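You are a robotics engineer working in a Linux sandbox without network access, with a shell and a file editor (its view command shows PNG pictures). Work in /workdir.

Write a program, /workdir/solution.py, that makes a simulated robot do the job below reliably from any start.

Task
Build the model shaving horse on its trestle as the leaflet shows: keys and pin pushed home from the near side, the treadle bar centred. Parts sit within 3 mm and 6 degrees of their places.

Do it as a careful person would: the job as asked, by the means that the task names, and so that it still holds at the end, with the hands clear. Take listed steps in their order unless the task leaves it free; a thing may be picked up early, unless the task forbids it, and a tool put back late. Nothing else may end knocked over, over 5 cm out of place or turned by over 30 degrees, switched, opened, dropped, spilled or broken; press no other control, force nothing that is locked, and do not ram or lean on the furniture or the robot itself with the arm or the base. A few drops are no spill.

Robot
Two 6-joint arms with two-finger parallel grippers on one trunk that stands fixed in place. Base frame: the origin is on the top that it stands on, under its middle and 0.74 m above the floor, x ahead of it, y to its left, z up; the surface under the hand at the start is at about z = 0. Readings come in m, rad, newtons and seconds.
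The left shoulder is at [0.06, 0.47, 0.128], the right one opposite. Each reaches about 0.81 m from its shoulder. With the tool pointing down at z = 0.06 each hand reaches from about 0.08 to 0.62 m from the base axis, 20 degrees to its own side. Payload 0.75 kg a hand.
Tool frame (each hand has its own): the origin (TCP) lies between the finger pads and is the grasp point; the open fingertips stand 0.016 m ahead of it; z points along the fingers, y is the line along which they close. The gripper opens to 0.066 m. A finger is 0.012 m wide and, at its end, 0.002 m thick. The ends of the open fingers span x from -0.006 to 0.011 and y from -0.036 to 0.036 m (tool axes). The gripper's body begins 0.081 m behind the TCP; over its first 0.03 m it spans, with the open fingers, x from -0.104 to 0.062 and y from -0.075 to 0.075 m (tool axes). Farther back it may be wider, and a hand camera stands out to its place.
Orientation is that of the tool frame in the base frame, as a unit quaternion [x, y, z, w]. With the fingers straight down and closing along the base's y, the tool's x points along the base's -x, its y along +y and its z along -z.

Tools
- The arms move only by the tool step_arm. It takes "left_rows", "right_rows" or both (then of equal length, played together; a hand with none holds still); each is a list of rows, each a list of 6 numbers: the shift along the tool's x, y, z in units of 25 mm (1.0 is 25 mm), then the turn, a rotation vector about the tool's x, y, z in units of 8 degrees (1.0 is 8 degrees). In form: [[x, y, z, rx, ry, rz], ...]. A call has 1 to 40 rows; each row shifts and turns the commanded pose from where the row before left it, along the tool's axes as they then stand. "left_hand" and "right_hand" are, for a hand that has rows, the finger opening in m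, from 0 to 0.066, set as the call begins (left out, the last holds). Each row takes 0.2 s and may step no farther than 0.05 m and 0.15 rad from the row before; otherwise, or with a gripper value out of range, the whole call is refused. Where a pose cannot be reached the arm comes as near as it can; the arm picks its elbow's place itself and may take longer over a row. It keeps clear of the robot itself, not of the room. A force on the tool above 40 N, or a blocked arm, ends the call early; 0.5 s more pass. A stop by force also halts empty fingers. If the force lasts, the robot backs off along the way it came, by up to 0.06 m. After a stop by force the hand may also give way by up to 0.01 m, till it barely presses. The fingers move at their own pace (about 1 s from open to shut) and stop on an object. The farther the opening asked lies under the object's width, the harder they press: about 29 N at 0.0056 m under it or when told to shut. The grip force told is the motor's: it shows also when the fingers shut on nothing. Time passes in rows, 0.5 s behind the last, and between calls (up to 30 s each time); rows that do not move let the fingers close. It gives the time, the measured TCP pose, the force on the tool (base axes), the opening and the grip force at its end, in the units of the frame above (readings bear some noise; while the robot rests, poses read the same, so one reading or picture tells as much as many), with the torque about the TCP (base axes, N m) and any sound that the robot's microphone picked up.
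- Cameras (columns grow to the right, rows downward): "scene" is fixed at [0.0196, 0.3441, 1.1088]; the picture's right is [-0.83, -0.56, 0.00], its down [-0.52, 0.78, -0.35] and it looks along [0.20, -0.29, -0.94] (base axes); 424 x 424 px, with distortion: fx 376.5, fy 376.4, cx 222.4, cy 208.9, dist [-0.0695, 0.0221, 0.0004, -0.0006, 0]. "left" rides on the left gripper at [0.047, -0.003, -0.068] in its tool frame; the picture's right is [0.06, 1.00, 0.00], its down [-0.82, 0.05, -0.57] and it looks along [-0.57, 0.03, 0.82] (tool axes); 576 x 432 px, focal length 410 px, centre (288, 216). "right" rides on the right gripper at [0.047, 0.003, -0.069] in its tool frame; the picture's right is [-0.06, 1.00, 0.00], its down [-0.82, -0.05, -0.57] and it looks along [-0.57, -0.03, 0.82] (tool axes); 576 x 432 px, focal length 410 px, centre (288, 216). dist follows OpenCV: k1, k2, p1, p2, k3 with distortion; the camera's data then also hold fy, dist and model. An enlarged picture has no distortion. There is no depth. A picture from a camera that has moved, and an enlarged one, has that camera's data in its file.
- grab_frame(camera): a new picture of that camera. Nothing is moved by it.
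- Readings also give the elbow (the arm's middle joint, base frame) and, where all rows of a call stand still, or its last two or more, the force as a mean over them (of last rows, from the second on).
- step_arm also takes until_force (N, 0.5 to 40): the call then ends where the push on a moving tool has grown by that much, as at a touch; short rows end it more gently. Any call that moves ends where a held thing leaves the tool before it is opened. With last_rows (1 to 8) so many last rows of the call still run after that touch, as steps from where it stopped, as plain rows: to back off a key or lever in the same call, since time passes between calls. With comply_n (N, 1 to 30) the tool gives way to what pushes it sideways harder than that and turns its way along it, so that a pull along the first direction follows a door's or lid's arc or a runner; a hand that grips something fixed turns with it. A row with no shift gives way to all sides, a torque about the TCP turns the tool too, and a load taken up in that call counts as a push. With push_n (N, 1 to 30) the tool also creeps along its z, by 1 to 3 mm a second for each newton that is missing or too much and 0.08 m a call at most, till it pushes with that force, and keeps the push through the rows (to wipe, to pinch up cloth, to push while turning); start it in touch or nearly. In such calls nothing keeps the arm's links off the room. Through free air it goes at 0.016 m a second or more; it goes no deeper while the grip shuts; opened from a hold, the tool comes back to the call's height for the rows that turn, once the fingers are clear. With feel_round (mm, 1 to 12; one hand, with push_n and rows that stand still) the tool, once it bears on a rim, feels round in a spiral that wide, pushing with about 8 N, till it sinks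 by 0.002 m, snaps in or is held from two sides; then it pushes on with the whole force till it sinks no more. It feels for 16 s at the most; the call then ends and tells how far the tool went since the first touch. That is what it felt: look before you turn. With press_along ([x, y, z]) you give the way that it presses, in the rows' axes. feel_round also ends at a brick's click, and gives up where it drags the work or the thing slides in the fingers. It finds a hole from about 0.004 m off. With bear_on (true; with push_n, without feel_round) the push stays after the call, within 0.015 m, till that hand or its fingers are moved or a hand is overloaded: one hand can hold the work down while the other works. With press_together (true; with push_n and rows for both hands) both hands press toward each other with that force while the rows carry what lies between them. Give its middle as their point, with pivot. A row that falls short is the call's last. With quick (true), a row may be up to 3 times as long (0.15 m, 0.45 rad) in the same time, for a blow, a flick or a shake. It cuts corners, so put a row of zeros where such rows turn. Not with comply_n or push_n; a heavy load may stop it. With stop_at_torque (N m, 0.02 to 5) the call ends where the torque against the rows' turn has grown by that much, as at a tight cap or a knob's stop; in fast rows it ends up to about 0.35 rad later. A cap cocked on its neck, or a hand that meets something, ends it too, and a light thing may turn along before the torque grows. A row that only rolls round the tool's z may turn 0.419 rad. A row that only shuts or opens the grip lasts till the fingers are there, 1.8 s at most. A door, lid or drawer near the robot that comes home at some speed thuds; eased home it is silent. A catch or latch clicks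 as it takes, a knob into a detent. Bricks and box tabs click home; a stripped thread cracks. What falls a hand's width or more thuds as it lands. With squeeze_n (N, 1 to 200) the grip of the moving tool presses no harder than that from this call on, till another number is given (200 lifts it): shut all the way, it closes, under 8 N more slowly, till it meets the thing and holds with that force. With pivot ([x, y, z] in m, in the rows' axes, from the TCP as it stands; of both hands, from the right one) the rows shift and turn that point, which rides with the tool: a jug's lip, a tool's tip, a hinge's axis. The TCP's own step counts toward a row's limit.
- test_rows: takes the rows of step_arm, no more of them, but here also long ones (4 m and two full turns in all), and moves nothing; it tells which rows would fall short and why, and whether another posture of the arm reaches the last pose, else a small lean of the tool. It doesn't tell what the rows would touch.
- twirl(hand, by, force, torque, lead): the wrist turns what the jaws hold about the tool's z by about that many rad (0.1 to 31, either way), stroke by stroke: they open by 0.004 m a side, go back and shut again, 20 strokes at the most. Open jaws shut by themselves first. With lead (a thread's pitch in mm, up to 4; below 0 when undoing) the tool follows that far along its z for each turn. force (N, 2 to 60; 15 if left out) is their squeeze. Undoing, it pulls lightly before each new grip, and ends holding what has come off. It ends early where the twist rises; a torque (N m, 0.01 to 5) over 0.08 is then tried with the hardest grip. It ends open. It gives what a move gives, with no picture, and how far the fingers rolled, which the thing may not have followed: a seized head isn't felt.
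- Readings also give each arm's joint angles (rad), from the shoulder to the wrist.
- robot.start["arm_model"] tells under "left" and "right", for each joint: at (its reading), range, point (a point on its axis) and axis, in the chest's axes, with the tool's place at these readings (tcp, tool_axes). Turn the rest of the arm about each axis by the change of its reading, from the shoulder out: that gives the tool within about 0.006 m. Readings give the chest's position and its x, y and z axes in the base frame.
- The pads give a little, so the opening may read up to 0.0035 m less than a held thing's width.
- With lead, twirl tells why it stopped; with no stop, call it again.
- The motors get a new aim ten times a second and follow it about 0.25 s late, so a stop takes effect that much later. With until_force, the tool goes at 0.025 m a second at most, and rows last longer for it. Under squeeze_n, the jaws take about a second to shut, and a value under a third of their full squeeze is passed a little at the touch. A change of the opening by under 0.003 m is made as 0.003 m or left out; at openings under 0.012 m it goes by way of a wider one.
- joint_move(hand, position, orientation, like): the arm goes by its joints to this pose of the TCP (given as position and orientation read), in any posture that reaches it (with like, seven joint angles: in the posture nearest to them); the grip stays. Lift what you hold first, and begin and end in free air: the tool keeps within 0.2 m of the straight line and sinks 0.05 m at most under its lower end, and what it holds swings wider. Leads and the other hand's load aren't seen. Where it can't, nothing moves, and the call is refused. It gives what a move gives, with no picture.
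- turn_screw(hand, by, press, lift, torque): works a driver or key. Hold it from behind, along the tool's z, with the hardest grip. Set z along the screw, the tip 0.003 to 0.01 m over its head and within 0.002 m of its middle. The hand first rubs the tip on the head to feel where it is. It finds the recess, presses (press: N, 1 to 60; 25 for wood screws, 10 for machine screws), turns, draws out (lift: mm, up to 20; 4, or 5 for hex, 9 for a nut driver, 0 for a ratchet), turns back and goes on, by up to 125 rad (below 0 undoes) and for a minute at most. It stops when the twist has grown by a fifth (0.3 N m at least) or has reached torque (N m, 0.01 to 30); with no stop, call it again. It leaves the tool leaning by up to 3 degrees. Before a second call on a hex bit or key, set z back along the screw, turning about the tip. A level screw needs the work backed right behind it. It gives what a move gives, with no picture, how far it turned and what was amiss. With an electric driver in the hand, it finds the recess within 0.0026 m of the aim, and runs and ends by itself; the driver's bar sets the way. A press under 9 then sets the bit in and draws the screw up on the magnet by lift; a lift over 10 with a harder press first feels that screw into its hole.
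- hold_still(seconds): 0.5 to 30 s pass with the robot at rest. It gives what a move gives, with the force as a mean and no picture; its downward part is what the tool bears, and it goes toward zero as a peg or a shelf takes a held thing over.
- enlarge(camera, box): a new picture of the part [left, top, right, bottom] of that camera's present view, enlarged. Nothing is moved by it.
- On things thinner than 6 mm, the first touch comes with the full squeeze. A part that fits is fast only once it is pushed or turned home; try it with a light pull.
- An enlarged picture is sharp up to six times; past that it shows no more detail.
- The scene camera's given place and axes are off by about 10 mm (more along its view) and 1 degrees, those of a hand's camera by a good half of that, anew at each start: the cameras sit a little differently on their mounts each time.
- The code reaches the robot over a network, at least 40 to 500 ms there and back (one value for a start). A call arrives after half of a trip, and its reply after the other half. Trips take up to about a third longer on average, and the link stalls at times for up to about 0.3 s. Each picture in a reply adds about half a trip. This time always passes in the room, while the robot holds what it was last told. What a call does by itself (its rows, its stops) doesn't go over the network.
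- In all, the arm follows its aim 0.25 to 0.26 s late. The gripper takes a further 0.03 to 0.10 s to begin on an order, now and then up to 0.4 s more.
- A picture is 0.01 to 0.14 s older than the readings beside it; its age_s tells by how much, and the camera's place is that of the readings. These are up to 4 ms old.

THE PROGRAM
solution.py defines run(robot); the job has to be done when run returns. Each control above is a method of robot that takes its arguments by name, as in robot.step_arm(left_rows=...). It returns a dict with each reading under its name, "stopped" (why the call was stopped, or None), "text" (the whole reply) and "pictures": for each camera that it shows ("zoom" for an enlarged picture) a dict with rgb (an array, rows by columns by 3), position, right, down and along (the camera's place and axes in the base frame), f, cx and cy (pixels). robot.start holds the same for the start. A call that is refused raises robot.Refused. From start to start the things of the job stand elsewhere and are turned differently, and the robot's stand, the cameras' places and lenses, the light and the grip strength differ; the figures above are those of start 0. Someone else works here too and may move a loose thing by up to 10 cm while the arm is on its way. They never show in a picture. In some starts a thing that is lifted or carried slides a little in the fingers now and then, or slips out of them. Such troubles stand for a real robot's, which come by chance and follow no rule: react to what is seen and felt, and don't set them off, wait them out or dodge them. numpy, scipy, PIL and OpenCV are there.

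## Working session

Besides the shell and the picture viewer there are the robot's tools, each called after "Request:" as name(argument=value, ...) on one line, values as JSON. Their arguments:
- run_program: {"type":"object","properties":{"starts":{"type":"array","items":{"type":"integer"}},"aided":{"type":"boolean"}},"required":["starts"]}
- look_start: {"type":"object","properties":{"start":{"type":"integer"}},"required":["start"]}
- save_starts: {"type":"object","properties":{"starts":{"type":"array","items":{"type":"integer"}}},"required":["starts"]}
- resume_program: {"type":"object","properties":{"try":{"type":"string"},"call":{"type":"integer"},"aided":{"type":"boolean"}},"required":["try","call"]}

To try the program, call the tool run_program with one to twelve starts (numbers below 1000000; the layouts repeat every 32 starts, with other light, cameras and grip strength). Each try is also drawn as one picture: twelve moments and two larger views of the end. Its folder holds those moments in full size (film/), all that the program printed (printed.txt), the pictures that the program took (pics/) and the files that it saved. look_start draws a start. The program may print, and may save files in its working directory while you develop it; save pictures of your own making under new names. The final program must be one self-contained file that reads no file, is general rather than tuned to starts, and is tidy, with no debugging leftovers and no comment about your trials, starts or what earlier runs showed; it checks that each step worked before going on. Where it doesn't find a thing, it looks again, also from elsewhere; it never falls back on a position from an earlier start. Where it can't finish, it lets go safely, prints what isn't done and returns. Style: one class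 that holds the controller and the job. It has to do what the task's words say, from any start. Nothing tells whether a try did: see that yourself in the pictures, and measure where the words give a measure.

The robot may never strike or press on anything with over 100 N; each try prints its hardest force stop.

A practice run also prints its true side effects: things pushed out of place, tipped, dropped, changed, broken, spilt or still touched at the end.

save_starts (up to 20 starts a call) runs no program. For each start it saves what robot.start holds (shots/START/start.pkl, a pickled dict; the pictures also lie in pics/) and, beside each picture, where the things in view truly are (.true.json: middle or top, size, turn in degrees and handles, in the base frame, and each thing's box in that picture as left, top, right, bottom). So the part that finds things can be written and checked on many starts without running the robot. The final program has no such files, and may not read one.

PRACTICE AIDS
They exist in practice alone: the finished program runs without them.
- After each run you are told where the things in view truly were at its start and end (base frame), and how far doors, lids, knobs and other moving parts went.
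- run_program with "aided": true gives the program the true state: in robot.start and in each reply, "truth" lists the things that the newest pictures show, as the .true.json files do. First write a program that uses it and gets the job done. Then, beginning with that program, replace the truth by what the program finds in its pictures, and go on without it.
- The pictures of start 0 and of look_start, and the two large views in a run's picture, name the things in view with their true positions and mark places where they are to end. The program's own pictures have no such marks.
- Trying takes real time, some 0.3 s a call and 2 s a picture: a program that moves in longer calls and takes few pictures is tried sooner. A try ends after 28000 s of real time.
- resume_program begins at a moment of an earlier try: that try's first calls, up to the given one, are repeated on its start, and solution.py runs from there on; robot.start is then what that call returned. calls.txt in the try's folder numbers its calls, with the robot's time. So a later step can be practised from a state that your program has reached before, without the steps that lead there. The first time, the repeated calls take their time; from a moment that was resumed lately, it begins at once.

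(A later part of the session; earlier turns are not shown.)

Request:
run_program(starts=[376,408,383,370,381,378,352,353,354,367], aided=true)

```text
start 376: the program ran to its end; ended at 2465 s after 1222 calls; force stops 0; side effects: none; picture: runs/052_start376/film.png
truly, at the start (base frame, m): model trestle middle [0.29, 0.052, 0.064], turned -93.0 degrees; cherry riser middle [0.123, 0.343, 0.045], turned -35.0 degrees; cherry riser middle [0.487, 0.09, 0.045], turned -101.0 degrees; slotted bridge middle [0.537, 0.365, 0.01], turned -98.0 degrees; maple lever middle [0.34, 0.337, 0.105], turned -90.0 degrees; walnut horse head middle [0.357, -0.331, 0.011], turned -139.0 degrees; brass pivot pin middle [0.197, -0.198, 0.016], turned -75.0 degrees; walnut treadle bar middle [0.211, -0.238, 0.016], turned -75.0 degrees; tapered walnut key middle [0.227, -0.319, 0.005], turned 19.0 degrees; tapered walnut key middle [0.201, -0.433, 0.005], turned 138.0 degrees; cherry seat board middle [0.085, -0.248, 0.007], turned 21.0 degrees; green leather seat pad middle [0.152, 0.102, 0.008], turned -42.0 degrees; leaflet middle [0.534, -0.243, 0.133], turned -87.0 degrees; pin rest middle [0.222, -0.279, 0.007], turned -75.0 degrees; slotted block middle [0.34, 0.397, 0.012], turned -90.0 degrees
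truly, at the end (base frame, m): model trestle middle [0.29, 0.052, 0.064], turned -93.0 degrees; cherry riser middle [0.295, 0.147, 0.136], turned -93.0 degrees; cherry riser middle [0.298, 0.207, 0.136], turned -93.0 degrees; slotted bridge middle [0.294, 0.122, 0.147], turned -92.0 degrees; maple lever middle [0.292, 0.087, 0.116], turned 88.0 degrees; walnut horse head middle [0.292, 0.074, 0.178], turned -92.0 degrees; brass pivot pin middle [0.289, 0.087, 0.146], turned -92.0 degrees; walnut treadle bar middle [0.291, 0.087, 0.044], turned -94.0 degrees; tapered walnut key middle [0.294, 0.147, 0.162], turned -92.0 degrees; tapered walnut key middle [0.227, -0.319, 0.005], turned 19.0 degrees; tapered walnut key middle [0.294, 0.207, 0.163], turned -92.0 degrees; cherry seat board middle [0.085, -0.248, 0.007], turned 21.0 degrees; green leather seat pad middle [0.152, 0.102, 0.008], turned -42.0 degrees; slotted block middle [0.341, 0.397, 0.012], turned -90.0 degrees; pin rest middle [0.222, -0.279, 0.007], turned -75.0 degrees; leaflet middle [0.534, -0.243, 0.133], turned -87.0 degrees
truly, parts that move: tan card box inner wall turns from 90 (shut) to 0 (open) degrees: -0 at the start, -0 to -0 on the way, -0 at the end; tan card box left front ear turns from 90 (shut) to 0 (open) degrees: -0 at the start, -0 to -0 on the way, -0 at the end; tan card box wall top turns from 90 (shut) to 0 (open) degrees: -0 at the start, -0 to -0 on the way, -0 at the end

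start 408: the program ran to its end; ended at 4736 s after 2384 calls; force stops 0; side effects: none; picture: runs/052_start408/film.png
truly, at the start (base frame, m): model trestle middle [0.29, 0.052, 0.064], turned -93.0 degrees; cherry riser middle [0.123, 0.343, 0.045], turned -35.0 degrees; cherry riser middle [0.487, 0.09, 0.045], turned -101.0 degrees; slotted bridge middle [0.537, 0.364, 0.01], turned -98.0 degrees; maple lever middle [0.34, 0.337, 0.105], turned -90.0 degrees; walnut horse head middle [0.357, -0.331, 0.011], turned -139.0 degrees; brass pivot pin middle [0.197, -0.199, 0.016], turned -75.0 degrees; walnut treadle bar middle [0.211, -0.238, 0.016], turned -75.0 degrees; tapered walnut key middle [0.222, -0.279, 0.017], turned -75.0 degrees; tapered walnut key middle [0.226, -0.319, 0.005], turned 19.0 degrees; tapered walnut key middle [0.201, -0.433, 0.005], turned 138.0 degrees; cherry seat board middle [0.085, -0.248, 0.007], turned 21.0 degrees; green leather seat pad middle [0.152, 0.102, 0.008], turned -42.0 degrees; leaflet middle [0.534, -0.243, 0.133], turned -87.0 degrees; pin rest middle [0.222, -0.279, 0.007], turned -75.0 degrees; slotted block middle [0.34, 0.397, 0.012], turned -90.0 degrees
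truly, at the end (base frame, m): model trestle middle [0.29, 0.052, 0.064], turned -93.0 degrees; cherry riser middle [0.295, 0.147, 0.136], turned -93.0 degrees; cherry riser middle [0.298, 0.207, 0.137], turned -93.0 degrees; slotted bridge middle [0.293, 0.122, 0.147], turned -93.0 degrees; maple lever middle [0.292, 0.086, 0.116], turned 87.0 degrees; walnut horse head middle [0.291, 0.074, 0.178], turned -92.0 degrees; brass pivot pin middle [0.288, 0.087, 0.146], turned -93.0 degrees; walnut treadle bar middle [0.294, 0.086, 0.044], turned -92.0 degrees; tapered walnut key middle [0.293, 0.147, 0.162], turned -93.0 degrees; tapered walnut key middle [0.341, -0.25, 0.005], turned 58.0 degrees; tapered walnut key middle [0.294, 0.206, 0.163], turned -92.0 degrees; cherry seat board middle [0.085, -0.248, 0.007], turned 21.0 degrees; green leather seat pad middle [0.152, 0.102, 0.008], turned -42.0 degrees; slotted block middle [0.34, 0.397, 0.012], turned -90.0 degrees; leaflet middle [0.534, -0.243, 0.133], turned -87.0 degrees; pin rest middle [0.312, -0.222, 0.007], turned -33.0 degrees
truly, parts that move: tan card box inner wall turns from 90 (shut) to 0 (open) degrees: -0 at the start, -0 to -0 on the way, -0 at the end; tan card box wall top turns from 90 (shut) to 0 (open) degrees: -0 at the start, -0 to -0 on the way, -0 at the end; tan card box front wall turns from 90 (shut) to 0 (open) degrees: -0 at the start, -0 to -0 on the way, -0 at the end; tan card box left front ear turns from 90 (shut) to 0 (open) degrees: -0 at the start, -0 to -0 on the way, -0 at the end
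Not in place: key, seat, pad.

start 383: the program ran to its end; ended at 4445 s after 2055 calls; force stops 0; side effects: none; picture: runs/052_start383/film.png
truly, at the start (base frame, m): model trestle middle [0.421, 0.038, 0.064], turned 79.0 degrees; cherry riser middle [0.219, 0.333, 0.045], turned 49.0 degrees; cherry riser middle [0.573, 0.27, 0.045], turned 39.0 degrees; slotted bridge middle [0.328, 0.41, 0.01], turned -82.0 degrees; maple lever middle [0.439, 0.305, 0.105], turned -83.0 degrees; walnut horse head middle [0.398, -0.26, 0.011], turned -159.0 degrees; brass pivot pin middle [0.197, -0.106, 0.016], turned -88.0 degrees; walnut treadle bar middle [0.202, -0.148, 0.016], turned -88.0 degrees; tapered walnut key middle [0.204, -0.189, 0.017], turned -88.0 degrees; tapered walnut key middle [0.334, -0.397, 0.005], turned 126.0 degrees; tapered walnut key middle [0.452, -0.467, 0.005], turned 61.0 degrees; cherry seat board middle [0.438, -0.356, 0.007], turned -89.0 degrees; green leather seat pad middle [0.261, 0.039, 0.008], turned 8.0 degrees; pin rest middle [0.204, -0.189, 0.007], turned -88.0 degrees; slotted block middle [0.432, 0.364, 0.012], turned -83.0 degrees; leaflet middle [0.647, -0.174, 0.133], turned -90.0 degrees
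truly, at the end (base frame, m): model trestle middle [0.419, 0.035, 0.064], turned 78.0 degrees; cherry riser middle [0.399, -0.057, 0.136], turned 78.0 degrees; cherry riser middle [0.387, -0.115, 0.137], turned 78.0 degrees; slotted bridge middle [0.404, -0.032, 0.147], turned 78.0 degrees; maple lever middle [0.411, 0.002, 0.116], turned 78.0 degrees; walnut horse head middle [0.414, 0.015, 0.178], turned 78.0 degrees; walnut treadle bar middle [0.411, 0.002, 0.044], turned 78.0 degrees; tapered walnut key middle [0.411, 0.002, 0.194], turned -103.0 degrees; tapered walnut key middle [0.399, -0.056, 0.162], turned 78.0 degrees; tapered walnut key middle [0.386, -0.115, 0.163], turned 78.0 degrees; cherry seat board middle [0.446, 0.163, 0.114], turned -102.0 degrees; green leather seat pad middle [0.446, 0.162, 0.129], turned 78.0 degrees; slotted block middle [0.434, 0.364, 0.012], turned -82.0 degrees; pin rest middle [0.203, -0.191, 0.007], turned -88.0 degrees; leaflet middle [0.647, -0.174, 0.133], turned -90.0 degrees
truly, parts that move: tan card box left front ear turns from 90 (shut) to 0 (open) degrees: -0 at the start, -0 to -0 on the way, -0 at the end; tan card box inner wall turns from 90 (shut) to 0 (open) degrees: -0 at the start, -0 to -0 on the way, -0 at the end; tan card box wall top turns from 90 (shut) to 0 (open) degrees: -0 at the start, -0 to -0 on the way, -0 at the end
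The shaving horse is built.

start 370: the program ran to its end; ended at 3688 s after 1489 calls; force stops 0; side effects: none; picture: runs/052_start370/film.png
truly, at the start (base frame, m): model trestle middle [0.37, 0.039, 0.064], turned -88.0 degrees; cherry riser middle [0.438, 0.574, 0.045], turned -108.0 degrees; cherry riser middle [0.172, 0.214, 0.045], turned 141.0 degrees; slotted bridge middle [0.334, 0.388, 0.01], turned -158.0 degrees; maple lever middle [0.539, 0.292, 0.105], turned -108.0 degrees; walnut horse head middle [0.461, -0.349, 0.011], turned 33.0 degrees; brass pivot pin middle [0.349, -0.205, 0.016], turned -91.0 degrees; walnut treadle bar middle [0.351, -0.247, 0.016], turned -91.0 degrees; tapered walnut key middle [0.351, -0.289, 0.017], turned -91.0 degrees; tapered walnut key middle [0.376, -0.368, 0.015], turned 75.0 degrees; cherry seat board middle [0.143, -0.299, 0.007], turned 137.0 degrees; green leather seat pad middle [0.231, 0.124, 0.008], turned 39.0 degrees; pin rest middle [0.351, -0.289, 0.007], turned -91.0 degrees; leaflet middle [0.622, -0.117, 0.133], turned -92.0 degrees; slotted block middle [0.557, 0.349, 0.012], turned -108.0 degrees
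truly, at the end (base frame, m): model trestle middle [0.37, 0.039, 0.064], turned -88.0 degrees; cherry riser middle [0.365, 0.193, 0.137], turned -88.0 degrees; cherry riser middle [0.367, 0.133, 0.136], turned -89.0 degrees; slotted bridge middle [0.368, 0.108, 0.147], turned -88.0 degrees; maple lever middle [0.369, 0.074, 0.116], turned -88.0 degrees; walnut horse head middle [0.369, 0.059, 0.178], turned -88.0 degrees; brass pivot pin middle [0.364, 0.073, 0.146], turned -88.0 degrees; walnut treadle bar middle [0.369, 0.075, 0.044], turned 91.0 degrees; tapered walnut key middle [0.369, 0.072, 0.194], turned -88.0 degrees; tapered walnut key middle [0.366, 0.193, 0.163], turned -88.0 degrees; tapered walnut key middle [0.367, 0.133, 0.162], turned -89.0 degrees; cherry seat board middle [0.375, -0.091, 0.114], turned 92.0 degrees; green leather seat pad middle [0.375, -0.091, 0.129], turned -88.0 degrees; pin rest middle [0.351, -0.289, 0.007], turned -91.0 degrees; slotted block middle [0.558, 0.349, 0.012], turned -107.0 degrees; paint carton middle [0.319, -0.655, 0.01], turned -86.0 degrees
truly, parts that move: tan card box left front ear turns from 90 (shut) to 0 (open) degrees: -0 at the start, -0 to -0 on the way, -0 at the end; tan card box inner wall turns from 90 (shut) to 0 (open) degrees: -0 at the start, -0 to -0 on the way, -0 at the end; tan card box wall top turns from 90 (shut) to 0 (open) degrees: -0 at the start, -0 to -0 on the way, -0 at the end
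The shaving horse is built.

start 381: the program ran to its end; ended at 3261 s after 1541 calls; force stops 0; side effects: none; picture: runs/052_start381/film.png
truly, at the start (base frame, m): model trestle middle [0.328, 0.026, 0.064], turned -96.0 degrees; cherry riser middle [0.154, 0.363, 0.045], turned 90.0 degrees; slotted bridge middle [0.314, 0.389, 0.01], turned -110.0 degrees; maple lever middle [0.447, 0.31, 0.105], turned -90.0 degrees; walnut horse head middle [0.449, -0.256, 0.011], turned 115.0 degrees; brass pivot pin middle [0.329, -0.221, 0.016], turned -90.0 degrees; walnut treadle bar middle [0.332, -0.263, 0.016], turned -90.0 degrees; tapered walnut key middle [0.163, -0.293, 0.005], turned 5.0 degrees; tapered walnut key middle [0.357, -0.343, 0.015], turned 109.0 degrees; tapered walnut key middle [0.248, -0.321, 0.005], turned 152.0 degrees; cherry seat board middle [0.47, -0.375, 0.007], turned 52.0 degrees; green leather seat pad middle [0.138, 0.08, 0.008], turned 54.0 degrees; pin rest middle [0.332, -0.305, 0.007], turned -90.0 degrees; paint carton middle [0.319, -0.655, 0.01], turned -86.0 degrees; tan card box left front ear middle [0.243, -0.666, 0.002], turned to -0.0 degrees (shut 90.0, open 0.0); slotted block middle [0.447, 0.37, 0.012], turned -90.0 degrees
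truly, at the end (base frame, m): model trestle middle [0.328, 0.026, 0.064], turned -96.0 degrees; cherry riser middle [0.338, 0.12, 0.136], turned -96.0 degrees; cherry riser middle [0.344, 0.18, 0.137], turned -96.0 degrees; slotted bridge middle [0.335, 0.095, 0.147], turned -96.0 degrees; maple lever middle [0.332, 0.061, 0.116], turned 84.0 degrees; walnut horse head middle [0.331, 0.047, 0.178], turned -96.0 degrees; brass pivot pin middle [0.328, 0.061, 0.146], turned -96.0 degrees; walnut treadle bar middle [0.331, 0.062, 0.044], turned -96.0 degrees; tapered walnut key middle [0.339, 0.12, 0.162], turned -96.0 degrees; tapered walnut key middle [0.331, 0.06, 0.194], turned -96.0 degrees; tapered walnut key middle [0.345, 0.179, 0.163], turned -95.0 degrees; cherry seat board middle [0.315, -0.103, 0.114], turned 84.0 degrees; green leather seat pad middle [0.315, -0.104, 0.129], turned 84.0 degrees; pin rest middle [0.332, -0.306, 0.007], turned -90.0 degrees; slotted block middle [0.447, 0.37, 0.012], turned -90.0 degrees; paint carton middle [0.319, -0.655, 0.01], turned -86.0 degrees
truly, parts that move: tan card box left front ear turns from 90 (shut) to 0 (open) degrees: -0 at the start, -0 to -0 on the way, -0 at the end; tan card box inner wall turns from 90 (shut) to 0 (open) degrees: -0 at the start, -0 to -0 on the way, -0 at the end; tan card box wall top turns from 90 (shut) to 0 (open) degrees: -0 at the start, -0 to -0 on the way, -0 at the end
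The shaving horse is built.

start 378: the program ran to its end; ended at 2844 s after 1225 calls; force stops 0; side effects: none; picture: runs/052_start378/film.png
truly, at the start (base frame, m): model trestle middle [0.363, -0.01, 0.064], turned 81.0 degrees; cherry riser middle [0.547, 0.36, 0.045], turned 154.0 degrees; cherry riser middle [0.139, 0.14, 0.045], turned 164.0 degrees; slotted bridge middle [0.221, 0.36, 0.01], turned -98.0 degrees; maple lever middle [0.388, 0.31, 0.105], turned -90.0 degrees; walnut horse head middle [0.133, -0.128, 0.011], turned -20.0 degrees; brass pivot pin middle [0.294, -0.263, 0.016], turned -93.0 degrees; walnut treadle bar middle [0.295, -0.305, 0.016], turned -93.0 degrees; tapered walnut key middle [0.384, -0.29, 0.005], turned 160.0 degrees; tapered walnut key middle [0.434, -0.372, 0.005], turned 84.0 degrees; tapered walnut key middle [0.409, -0.434, 0.005], turned -56.0 degrees; cherry seat board middle [0.292, -0.53, 0.007], turned -132.0 degrees; green leather seat pad middle [0.187, -0.019, 0.008], turned -8.0 degrees; leaflet middle [0.58, -0.267, 0.133], turned -89.0 degrees; pin rest middle [0.293, -0.347, 0.007], turned -93.0 degrees; slotted block middle [0.389, 0.37, 0.012], turned -90.0 degrees
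truly, at the end (base frame, m): model trestle middle [0.363, -0.01, 0.064], turned 81.0 degrees; cherry riser middle [0.347, -0.103, 0.136], turned 81.0 degrees; cherry riser middle [0.338, -0.162, 0.137], turned 81.0 degrees; slotted bridge middle [0.351, -0.078, 0.147], turned 81.0 degrees; maple lever middle [0.357, -0.044, 0.116], turned 81.0 degrees; walnut horse head middle [0.359, -0.03, 0.178], turned 81.0 degrees; brass pivot pin middle [0.361, -0.044, 0.146], turned 81.0 degrees; walnut treadle bar middle [0.357, -0.043, 0.044], turned 81.0 degrees; tapered walnut key middle [0.348, -0.103, 0.162], turned 80.0 degrees; tapered walnut key middle [0.337, -0.162, 0.163], turned 81.0 degrees; cherry seat board middle [0.384, 0.118, 0.114], turned -99.0 degrees; green leather seat pad middle [0.384, 0.118, 0.129], turned 81.0 degrees; slotted block middle [0.388, 0.37, 0.012], turned -90.0 degrees; pin rest middle [0.293, -0.347, 0.007], turned -93.0 degrees; leaflet middle [0.58, -0.267, 0.133], turned -89.0 degrees
truly, parts that move: tan card box left front ear turns from 90 (shut) to 0 (open) degrees: -0 at the start, -0 to -0 on the way, -0 at the end
The shaving horse is built.

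start 352: the program ran to its end; ended at 3544 s after 1455 calls; force stops 0; side effects: none; picture: runs/052_start352/film.png
truly, at the start (base frame, m): model trestle middle [0.34, 0.033, 0.064], turned -94.0 degrees; cherry riser middle [0.429, 0.502, 0.045], turned 5.0 degrees; cherry riser middle [0.548, 0.142, 0.045], turned 131.0 degrees; slotted bridge middle [0.318, 0.433, 0.01], turned -103.0 degrees; maple lever middle [0.513, 0.342, 0.105], turned -88.0 degrees; walnut horse head middle [0.377, -0.287, 0.011], turned -72.0 degrees; brass pivot pin middle [0.195, -0.229, 0.016], turned -81.0 degrees; walnut treadle bar middle [0.204, -0.27, 0.016], turned -81.0 degrees; tapered walnut key middle [0.211, -0.312, 0.017], turned -81.0 degrees; tapered walnut key middle [0.217, -0.353, 0.017], turned -81.0 degrees; tapered walnut key middle [0.464, -0.316, 0.005], turned 96.0 degrees; cherry seat board middle [0.342, -0.429, 0.007], turned -8.0 degrees; green leather seat pad middle [0.086, 0.279, 0.008], turned 148.0 degrees; pin rest middle [0.211, -0.312, 0.007], turned -81.0 degrees; leaflet middle [0.641, -0.135, 0.133], turned -92.0 degrees; slotted block middle [0.51, 0.402, 0.012], turned -88.0 degrees
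truly, at the end (base frame, m): model trestle middle [0.34, 0.033, 0.064], turned -94.0 degrees; cherry riser middle [0.351, 0.187, 0.137], turned -94.0 degrees; cherry riser middle [0.347, 0.127, 0.136], turned -94.0 degrees; slotted bridge middle [0.345, 0.102, 0.147], turned -94.0 degrees; maple lever middle [0.343, 0.067, 0.116], turned -95.0 degrees; walnut horse head middle [0.342, 0.053, 0.178], turned -94.0 degrees; brass pivot pin middle [0.338, 0.067, 0.146], turned -94.0 degrees; walnut treadle bar middle [0.344, 0.067, 0.044], turned 86.0 degrees; tapered walnut key middle [0.347, 0.126, 0.162], turned -94.0 degrees; tapered walnut key middle [0.343, 0.066, 0.194], turned -95.0 degrees; tapered walnut key middle [0.351, 0.186, 0.163], turned -94.0 degrees; cherry seat board middle [0.331, -0.097, 0.114], turned -94.0 degrees; green leather seat pad middle [0.331, -0.097, 0.129], turned 86.0 degrees; pin rest middle [0.21, -0.311, 0.007], turned -81.0 degrees; slotted block middle [0.51, 0.402, 0.012], turned -88.0 degrees; paint carton middle [0.319, -0.655, 0.01], turned -86.0 degrees
truly, parts that move: tan card box inner wall turns from 90 (shut) to 0 (open) degrees: -0 at the start, -0 to -0 on the way, -0 at the end; tan card box left front ear turns from 90 (shut) to 0 (open) degrees: -0 at the start, -0 to -0 on the way, -0 at the end; tan card box wall top turns from 90 (shut) to 0 (open) degrees: -0 at the start, -0 to -0 on the way, -0 at the end
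The shaving horse is built.

start 353: the program ran to its end; ended at 3452 s after 1576 calls; force stops 0; side effects: none; picture: runs/052_start353/film.png
truly, at the start (base frame, m): model trestle middle [0.353, 0.033, 0.064], turned -94.0 degrees; cherry riser middle [0.583, 0.316, 0.045], turned 92.0 degrees; cherry riser middle [0.625, 0.398, 0.045], turned 83.0 degrees; slotted bridge middle [0.283, 0.464, 0.01], turned -90.0 degrees; maple lever middle [0.391, 0.346, 0.105], turned -84.0 degrees; walnut horse head middle [0.459, -0.24, 0.011], turned -1.0 degrees; brass pivot pin middle [0.338, -0.22, 0.016], turned -92.0 degrees; walnut treadle bar middle [0.34, -0.263, 0.016], turned -92.0 degrees; tapered walnut key middle [0.227, -0.292, 0.005], turned 68.0 degrees; tapered walnut key middle [0.441, -0.473, 0.005], turned 116.0 degrees; cherry seat board middle [0.453, -0.393, 0.007], turned -177.0 degrees; green leather seat pad middle [0.095, 0.291, 0.008], turned -31.0 degrees; pin rest middle [0.338, -0.304, 0.007], turned -92.0 degrees; leaflet middle [0.634, -0.104, 0.133], turned -86.0 degrees; slotted block middle [0.384, 0.406, 0.012], turned -84.0 degrees
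truly, at the end (base frame, m): model trestle middle [0.358, 0.033, 0.064], turned -95.0 degrees; cherry riser middle [0.373, 0.187, 0.137], turned -96.0 degrees; cherry riser middle [0.367, 0.128, 0.136], turned -96.0 degrees; slotted bridge middle [0.365, 0.103, 0.147], turned -96.0 degrees; maple lever middle [0.362, 0.068, 0.116], turned -96.0 degrees; walnut horse head middle [0.36, 0.055, 0.178], turned -96.0 degrees; brass pivot pin middle [0.358, 0.068, 0.146], turned -96.0 degrees; walnut treadle bar middle [0.362, 0.068, 0.044], turned 84.0 degrees; tapered walnut key middle [0.374, 0.187, 0.163], turned -96.0 degrees; tapered walnut key middle [0.366, 0.127, 0.162], turned -96.0 degrees; tapered walnut key middle [0.362, 0.067, 0.194], turned -97.0 degrees; cherry seat board middle [0.346, -0.096, 0.114], turned -95.0 degrees; green leather seat pad middle [0.346, -0.096, 0.129], turned -96.0 degrees; slotted block middle [0.384, 0.406, 0.012], turned -84.0 degrees; pin rest middle [0.338, -0.305, 0.007], turned -92.0 degrees; paint carton middle [0.319, -0.655, 0.01], turned -86.0 degrees
truly, parts that move: tan card box inner wall turns from 90 (shut) to 0 (open) degrees: -0 at the start, -0 to -0 on the way, -0 at the end; tan card box left front ear turns from 90 (shut) to 0 (open) degrees: -0 at the start, -0 to -0 on the way, -0 at the end
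The shaving horse is built.

start 354: the program ran to its end; ended at 2692 s after 1257 calls; force stops 0; side effects: none; picture: runs/052_start354/film.png
truly, at the start (base frame, m): model trestle middle [0.367, 0.035, 0.064], turned -90.0 degrees; cherry riser middle [0.551, 0.147, 0.045], turned -36.0 degrees; cherry riser middle [0.403, 0.314, 0.045], turned 166.0 degrees; slotted bridge middle [0.285, 0.381, 0.01], turned -62.0 degrees; maple lever middle [0.482, 0.32, 0.105], turned -81.0 degrees; walnut horse head middle [0.46, -0.232, 0.011], turned -105.0 degrees; brass pivot pin middle [0.344, -0.215, 0.016], turned -89.0 degrees; walnut treadle bar middle [0.347, -0.257, 0.016], turned -89.0 degrees; tapered walnut key middle [0.156, -0.291, 0.005], turned -89.0 degrees; tapered walnut key middle [0.438, -0.419, 0.005], turned -27.0 degrees; cherry seat board middle [0.44, -0.337, 0.007], turned 100.0 degrees; green leather seat pad middle [0.182, 0.106, 0.008], turned -140.0 degrees; pin rest middle [0.348, -0.299, 0.007], turned -89.0 degrees; leaflet middle [0.635, -0.128, 0.133], turned -90.0 degrees; slotted block middle [0.473, 0.379, 0.012], turned -81.0 degrees
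truly, at the end (base frame, m): model trestle middle [0.367, 0.035, 0.064], turned -90.0 degrees; cherry riser middle [0.367, 0.189, 0.137], turned -90.0 degrees; cherry riser middle [0.367, 0.129, 0.136], turned -90.0 degrees; slotted bridge middle [0.367, 0.104, 0.147], turned -90.0 degrees; maple lever middle [0.367, 0.069, 0.116], turned 90.0 degrees; walnut horse head middle [0.367, 0.056, 0.178], turned -90.0 degrees; brass pivot pin middle [0.363, 0.069, 0.146], turned -90.0 degrees; walnut treadle bar middle [0.366, 0.07, 0.044], turned -90.0 degrees; tapered walnut key middle [0.367, 0.068, 0.194], turned -90.0 degrees; tapered walnut key middle [0.367, 0.189, 0.163], turned -88.0 degrees; tapered walnut key middle [0.367, 0.129, 0.162], turned -89.0 degrees; cherry seat board middle [0.367, -0.095, 0.114], turned 90.0 degrees; green leather seat pad middle [0.367, -0.095, 0.129], turned 90.0 degrees; pin rest middle [0.348, -0.3, 0.007], turned -89.0 degrees; slotted block middle [0.473, 0.379, 0.012], turned -81.0 degrees; paint carton middle [0.319, -0.655, 0.01], turned -86.0 degrees
truly, parts that move: tan card box left front ear turns from 90 (shut) to 0 (open) degrees: -0 at the start, -0 to -0 on the way, -0 at the end; tan card box inner wall turns from 90 (shut) to 0 (open) degrees: -0 at the start, -0 to -0 on the way, -0 at the end; tan card box front wall turns from 90 (shut) to 0 (open) degrees: -0 at the start, -0 to -0 on the way, -0 at the end; tan card box right front ear turns from 90 (shut) to 0 (open) degrees: -0 at the start, -0 to -0 on the way, -0 at the end
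The shaving horse is built.

start 367: the program ran to its end; ended at 2249 s after 956 calls; force stops 0; side effects: none; picture: runs/052_start367/film.png
truly, at the start (base frame, m): model trestle middle [0.339, 0.026, 0.064], turned -89.0 degrees; cherry riser middle [0.608, 0.395, 0.045], turned -28.0 degrees; cherry riser middle [0.376, 0.283, 0.045], turned 39.0 degrees; slotted bridge middle [0.24, 0.371, 0.01], turned -90.0 degrees; maple lever middle [0.454, 0.313, 0.105], turned -92.0 degrees; walnut horse head middle [0.474, -0.029, 0.011], turned -174.0 degrees; brass pivot pin middle [0.363, -0.225, 0.016], turned -91.0 degrees; walnut treadle bar middle [0.365, -0.267, 0.016], turned -91.0 degrees; tapered walnut key middle [0.468, -0.201, 0.005], turned -86.0 degrees; tapered walnut key middle [0.364, -0.351, 0.017], turned -91.0 degrees; cherry seat board middle [0.264, -0.505, 0.007], turned 105.0 degrees; green leather seat pad middle [0.553, 0.169, 0.008], turned -83.0 degrees; pin rest middle [0.365, -0.309, 0.007], turned -91.0 degrees; leaflet middle [0.643, -0.176, 0.133], turned -89.0 degrees; slotted block middle [0.457, 0.373, 0.012], turned -92.0 degrees
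truly, at the end (base frame, m): model trestle middle [0.339, 0.026, 0.064], turned -89.0 degrees; cherry riser middle [0.337, 0.181, 0.136], turned -89.0 degrees; cherry riser middle [0.338, 0.121, 0.136], turned -90.0 degrees; slotted bridge middle [0.338, 0.096, 0.147], turned -89.0 degrees; maple lever middle [0.338, 0.059, 0.116], turned -89.0 degrees; walnut horse head middle [0.474, -0.029, 0.011], turned -174.0 degrees; brass pivot pin middle [0.363, -0.225, 0.016], turned -91.0 degrees; walnut treadle bar middle [0.365, -0.267, 0.016], turned -91.0 degrees; tapered walnut key middle [0.336, 0.181, 0.162], turned -88.0 degrees; tapered walnut key middle [0.364, -0.351, 0.017], turned -91.0 degrees; tapered walnut key middle [0.337, 0.121, 0.162], turned -89.0 degrees; cherry seat board middle [0.264, -0.505, 0.007], turned 105.0 degrees; green leather seat pad middle [0.553, 0.169, 0.008], turned -83.0 degrees; slotted block middle [0.456, 0.373, 0.012], turned -92.0 degrees; pin rest middle [0.365, -0.309, 0.007], turned -91.0 degrees
truly, parts that move: tan card box left front ear turns from 90 (shut) to 0 (open) degrees: -0 at the start, -0 to -0 on the way, -0 at the end; tan card box inner wall turns from 90 (shut) to 0 (open) degrees: -0 at the start, -0 to -0 on the way, -0 at the end; tan card box wall top turns from 90 (shut) to 0 (open) degrees: -0 at the start, -0 to -0 on the way, -0 at the end; tan card box front wall turns from 90 (shut) to 0 (open) degrees: -0 at the start, -0 to -0 on the way, -0 at the end
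```

```bash
cd /workdir && cp dev/solution_050.py solution.py; for r in runs/052_*; do echo -n "$(basename $r | sed 's/.*start//'): "; grep -E "checkpoint" $r/log.txt | awk '{print $6}' | uniq -c | awk '{printf "%s%s ", $2, $1}'; echo; grep SWING $r/log.txt | awk '{printf "%s%s%s ", ($4=="check"?"C":""), $5, ($6?"f":"")}'; echo; done
```

```text
352: riser2 bridge2 key6 lever1 pin2 treadle3 head1 key3 seat1 pad2 key2 treadle2 
4.2f C4.0f C1.1 1.0 C0.9 -0.6 C-0.5 C-0.7 
353: riser2 bridge1 key6 lever1 pin1 treadle3 head3 key4 seat1 pad2 key2 pin1 treadle1 key1 
9.7f C9.7f C7.1 -0.2 C0.0 C-0.5 C-0.9 
354: riser2 bridge1 key6 lever1 pin1 treadle3 head1 key3 seat1 pad1 key2 treadle1 
6.6f C6.5 -1.5 C-1.5 -0.5 C-0.4 C-1.0 
367: riser2 bridge1 key6 lever2 pin14 

370: riser2 bridge1 key6 lever1 pin1 treadle2 head4 key3 seat1 pad1 key2 treadle1 key1 
1.6 C1.7 0.2 C0.3 C-2.3 C-2.7 
376: riser2 bridge1 key6 lever1 pin2 treadle2 head1 key13 
0.0 C0.5 
378: riser3 bridge1 key4 lever1 pin1 treadle2 head2 key2 seat2 pad1 key1 
0.3 C0.6 C1.1 C1.1 
381: riser2 bridge1 key6 lever1 pin4 treadle2 head1 key4 seat2 pad1 key2 
-0.1 C-0.1 C-0.7 C-1.0 
383: riser3 bridge1 key5 lever2 pin2 treadle5 head1 key10 seat3 pad5 key2 
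0.5 0.6 0.1 C0.3 C-0.7 C-0.9 
408: riser2 bridge1 key6 lever2 pin2 treadle2 head1 key20 
2.0 1.2 C1.2 
```

```bash
cd /workdir && cmp solution.py dev/solution_050.py; ls; diff -r dev/src_050 src | head -300
```

```text
dev
ins
lg
mk.sh
mon.sh
ov
pic
pics
runs
shots
solution.py
src
start0
tail_pics
tr
diff -r dev/src_050/b_models.py src/b_models.py
5a6
> TREADLE_ARM, PLUMB = 103 * MM, 2.4 * MM
42c43
<          retreat=40, holds=(), floor=0.0, **options):
---
>          retreat=40, holds=(), floors=(), **options):
52c53
<     holds, floor: the names of the things that may rest on it, and at what height
---
>     holds, floors: the names of the things that may rest on or in it, and at which heights
59c60,61
<                   floor=floor * MM, retreat=at(z=-retreat), balls=covering_balls(model) if grips else None)
---
>                   floors=np.multiply(floors, MM), retreat=at(z=-retreat),
>                   balls=covering_balls(model) if grips else None)
78c80
<              alike=[HALF_TURN], holds=['lever'], floor=8, spacing=1.0 * MM)
---
>              alike=[HALF_TURN], holds=['lever'], floors=[8], spacing=1.0 * MM)
81c83
<                 holds=['pin', 'treadle bar', 'key'], floor=11, spacing=1.0 * MM)
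---
>                 holds=['pin', 'treadle bar', 'key'], floors=[11, 0], spacing=1.0 * MM)
diff -r dev/src_050/c_vision.py src/c_vision.py
83c83
<     """For each of eight bearings, how near each pixel is to a picture edge that runs across that bearing."""
---
>     """For each of eight bearings, how near each pixel is to a picture edge that runs across it, from 0 to 255."""
88,89c88,89
<     layers = [strength * np.exp(5 * np.cos(doubled - k * np.pi / 4) - 5) for k in range(8)]
<     return np.array([cv2.GaussianBlur(cv2.dilate(layer, np.ones((3, 3))), (0, 0), 1.5) for layer in layers])
---
>     layers = [255 * strength * np.exp(5 * np.cos(doubled - k * np.pi / 4) - 5) for k in range(8)]
>     return np.uint8([cv2.GaussianBlur(cv2.dilate(layer, np.ones((3, 3))), (0, 0), 1.5) for layer in layers])
226c226
<         return nearness @ votes - 0.15 * np.sum((first[wide] + steps) ** 2, -1)
---
>         return nearness @ (votes / 255) - 0.15 * np.sum((first[wide] + steps) ** 2, -1)
diff -r dev/src_050/g_survey.py src/g_survey.py
62c62
<         height = 0.0
---
>         heights = [0.0]
66,67c66,76
<                 height = holder.kind.floor
<         return [shifted(rest, np.r_[point[:2], height]) for rest in kind.rests + odd * kind.odd_rests]
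---
>                 heights = holder.kind.floors
>         return [shifted(rest, np.r_[point[:2], height])
>                 for height in heights for rest in kind.rests + odd * kind.odd_rests]
> 
>     def likelihood(self, kind, frame):
>         """How likely a pose is: not at all inside a fixture, and less if the pin rest's rails run through the thing."""
>         rails = [box(*ends, holder.frame) for holder in self.standing() if holder.kind is PIN_REST
>                  for ends in PIN_REST.model.bounds if kind.name in PIN_REST.holds]
>         axis = place(frame, np.outer(np.linspace(-1, 1, 60) * kind.model.corners[:, 1].max(), Y))
>         clear = box_distances(self.fixtures(), place(frame, kind.model.middle)) > 0
>         return clear * (1.0 if box_distances(rails, axis).min() > -1.5 * MM else 0.7)
134,137c143,145
<         for score, frame in sorted(guesses, key=lambda guess: -guess[0]):
<             if score < 0.1 or len(tried) == 5 or any(gap_between(frame, other)[0] < 5 * MM for other in tried):
<                 continue
<             if box_distances(self.fixtures(), place(frame, kind.model.middle)) < 0:
---
>         guesses = [(score * self.likelihood(kind, frame), score, frame) for score, frame in guesses]
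>         for rank, score, frame in sorted(guesses, key=lambda guess: -guess[0]):
>             if rank < 0.1 or len(tried) == 6 or any(gap_between(frame, other)[0] < 5 * MM for other in tried):
143c151
<             merit = result.shares[0] * (score + colour) / 2
---
>             merit = result.shares[0] * (score + colour) / 2 * self.likelihood(kind, result.frames[0])
253,254c261,262
<             results = max([results, *others],
<                           key=lambda each: each[0].there * each[0].merit * (1 + 0.15 * (each is results)))
---
>             results = max([results, *others], key=lambda each: each[0].there * each[0].merit
>                           * self.likelihood(kind, each[0].frames[0]) * (1 + 0.15 * (each is results)))
diff -r dev/src_050/j_work.py src/j_work.py
139a140,144
>     def swing(self, thing):
>         """How far a treadle bar that the lever bears is swung toward the seat, where friction can keep it."""
>         lever = self.parts[thing.stroke.step.on].frame
>         return lever[2, 0] * TREADLE_ARM if thing.kind is BAR and thing.depth < thing.stroke.step.borne else 0.0
> 
175c180
<             return self.on_way(stroke, depth) @ inverse(arm.grip)
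---
>             return shifted(self.on_way(stroke, depth), -self.swing(thing) * stand[:3, 0]) @ inverse(arm.grip)
182c187,188
<             if (goal < 0 and depth < within) if seated else abs(depth - stroke.end) < within:
---
>             there = (goal < 0 and depth < within) if seated else abs(depth - stroke.end) < within
>             if there and (stroke.end or self.swing(thing) < 0.8 * PLUMB):
274c280
<         if finished and aligned and abs(depth) < step.home:
---
>         if finished and aligned and abs(depth) < step.home and self.swing(part) < PLUMB:
```

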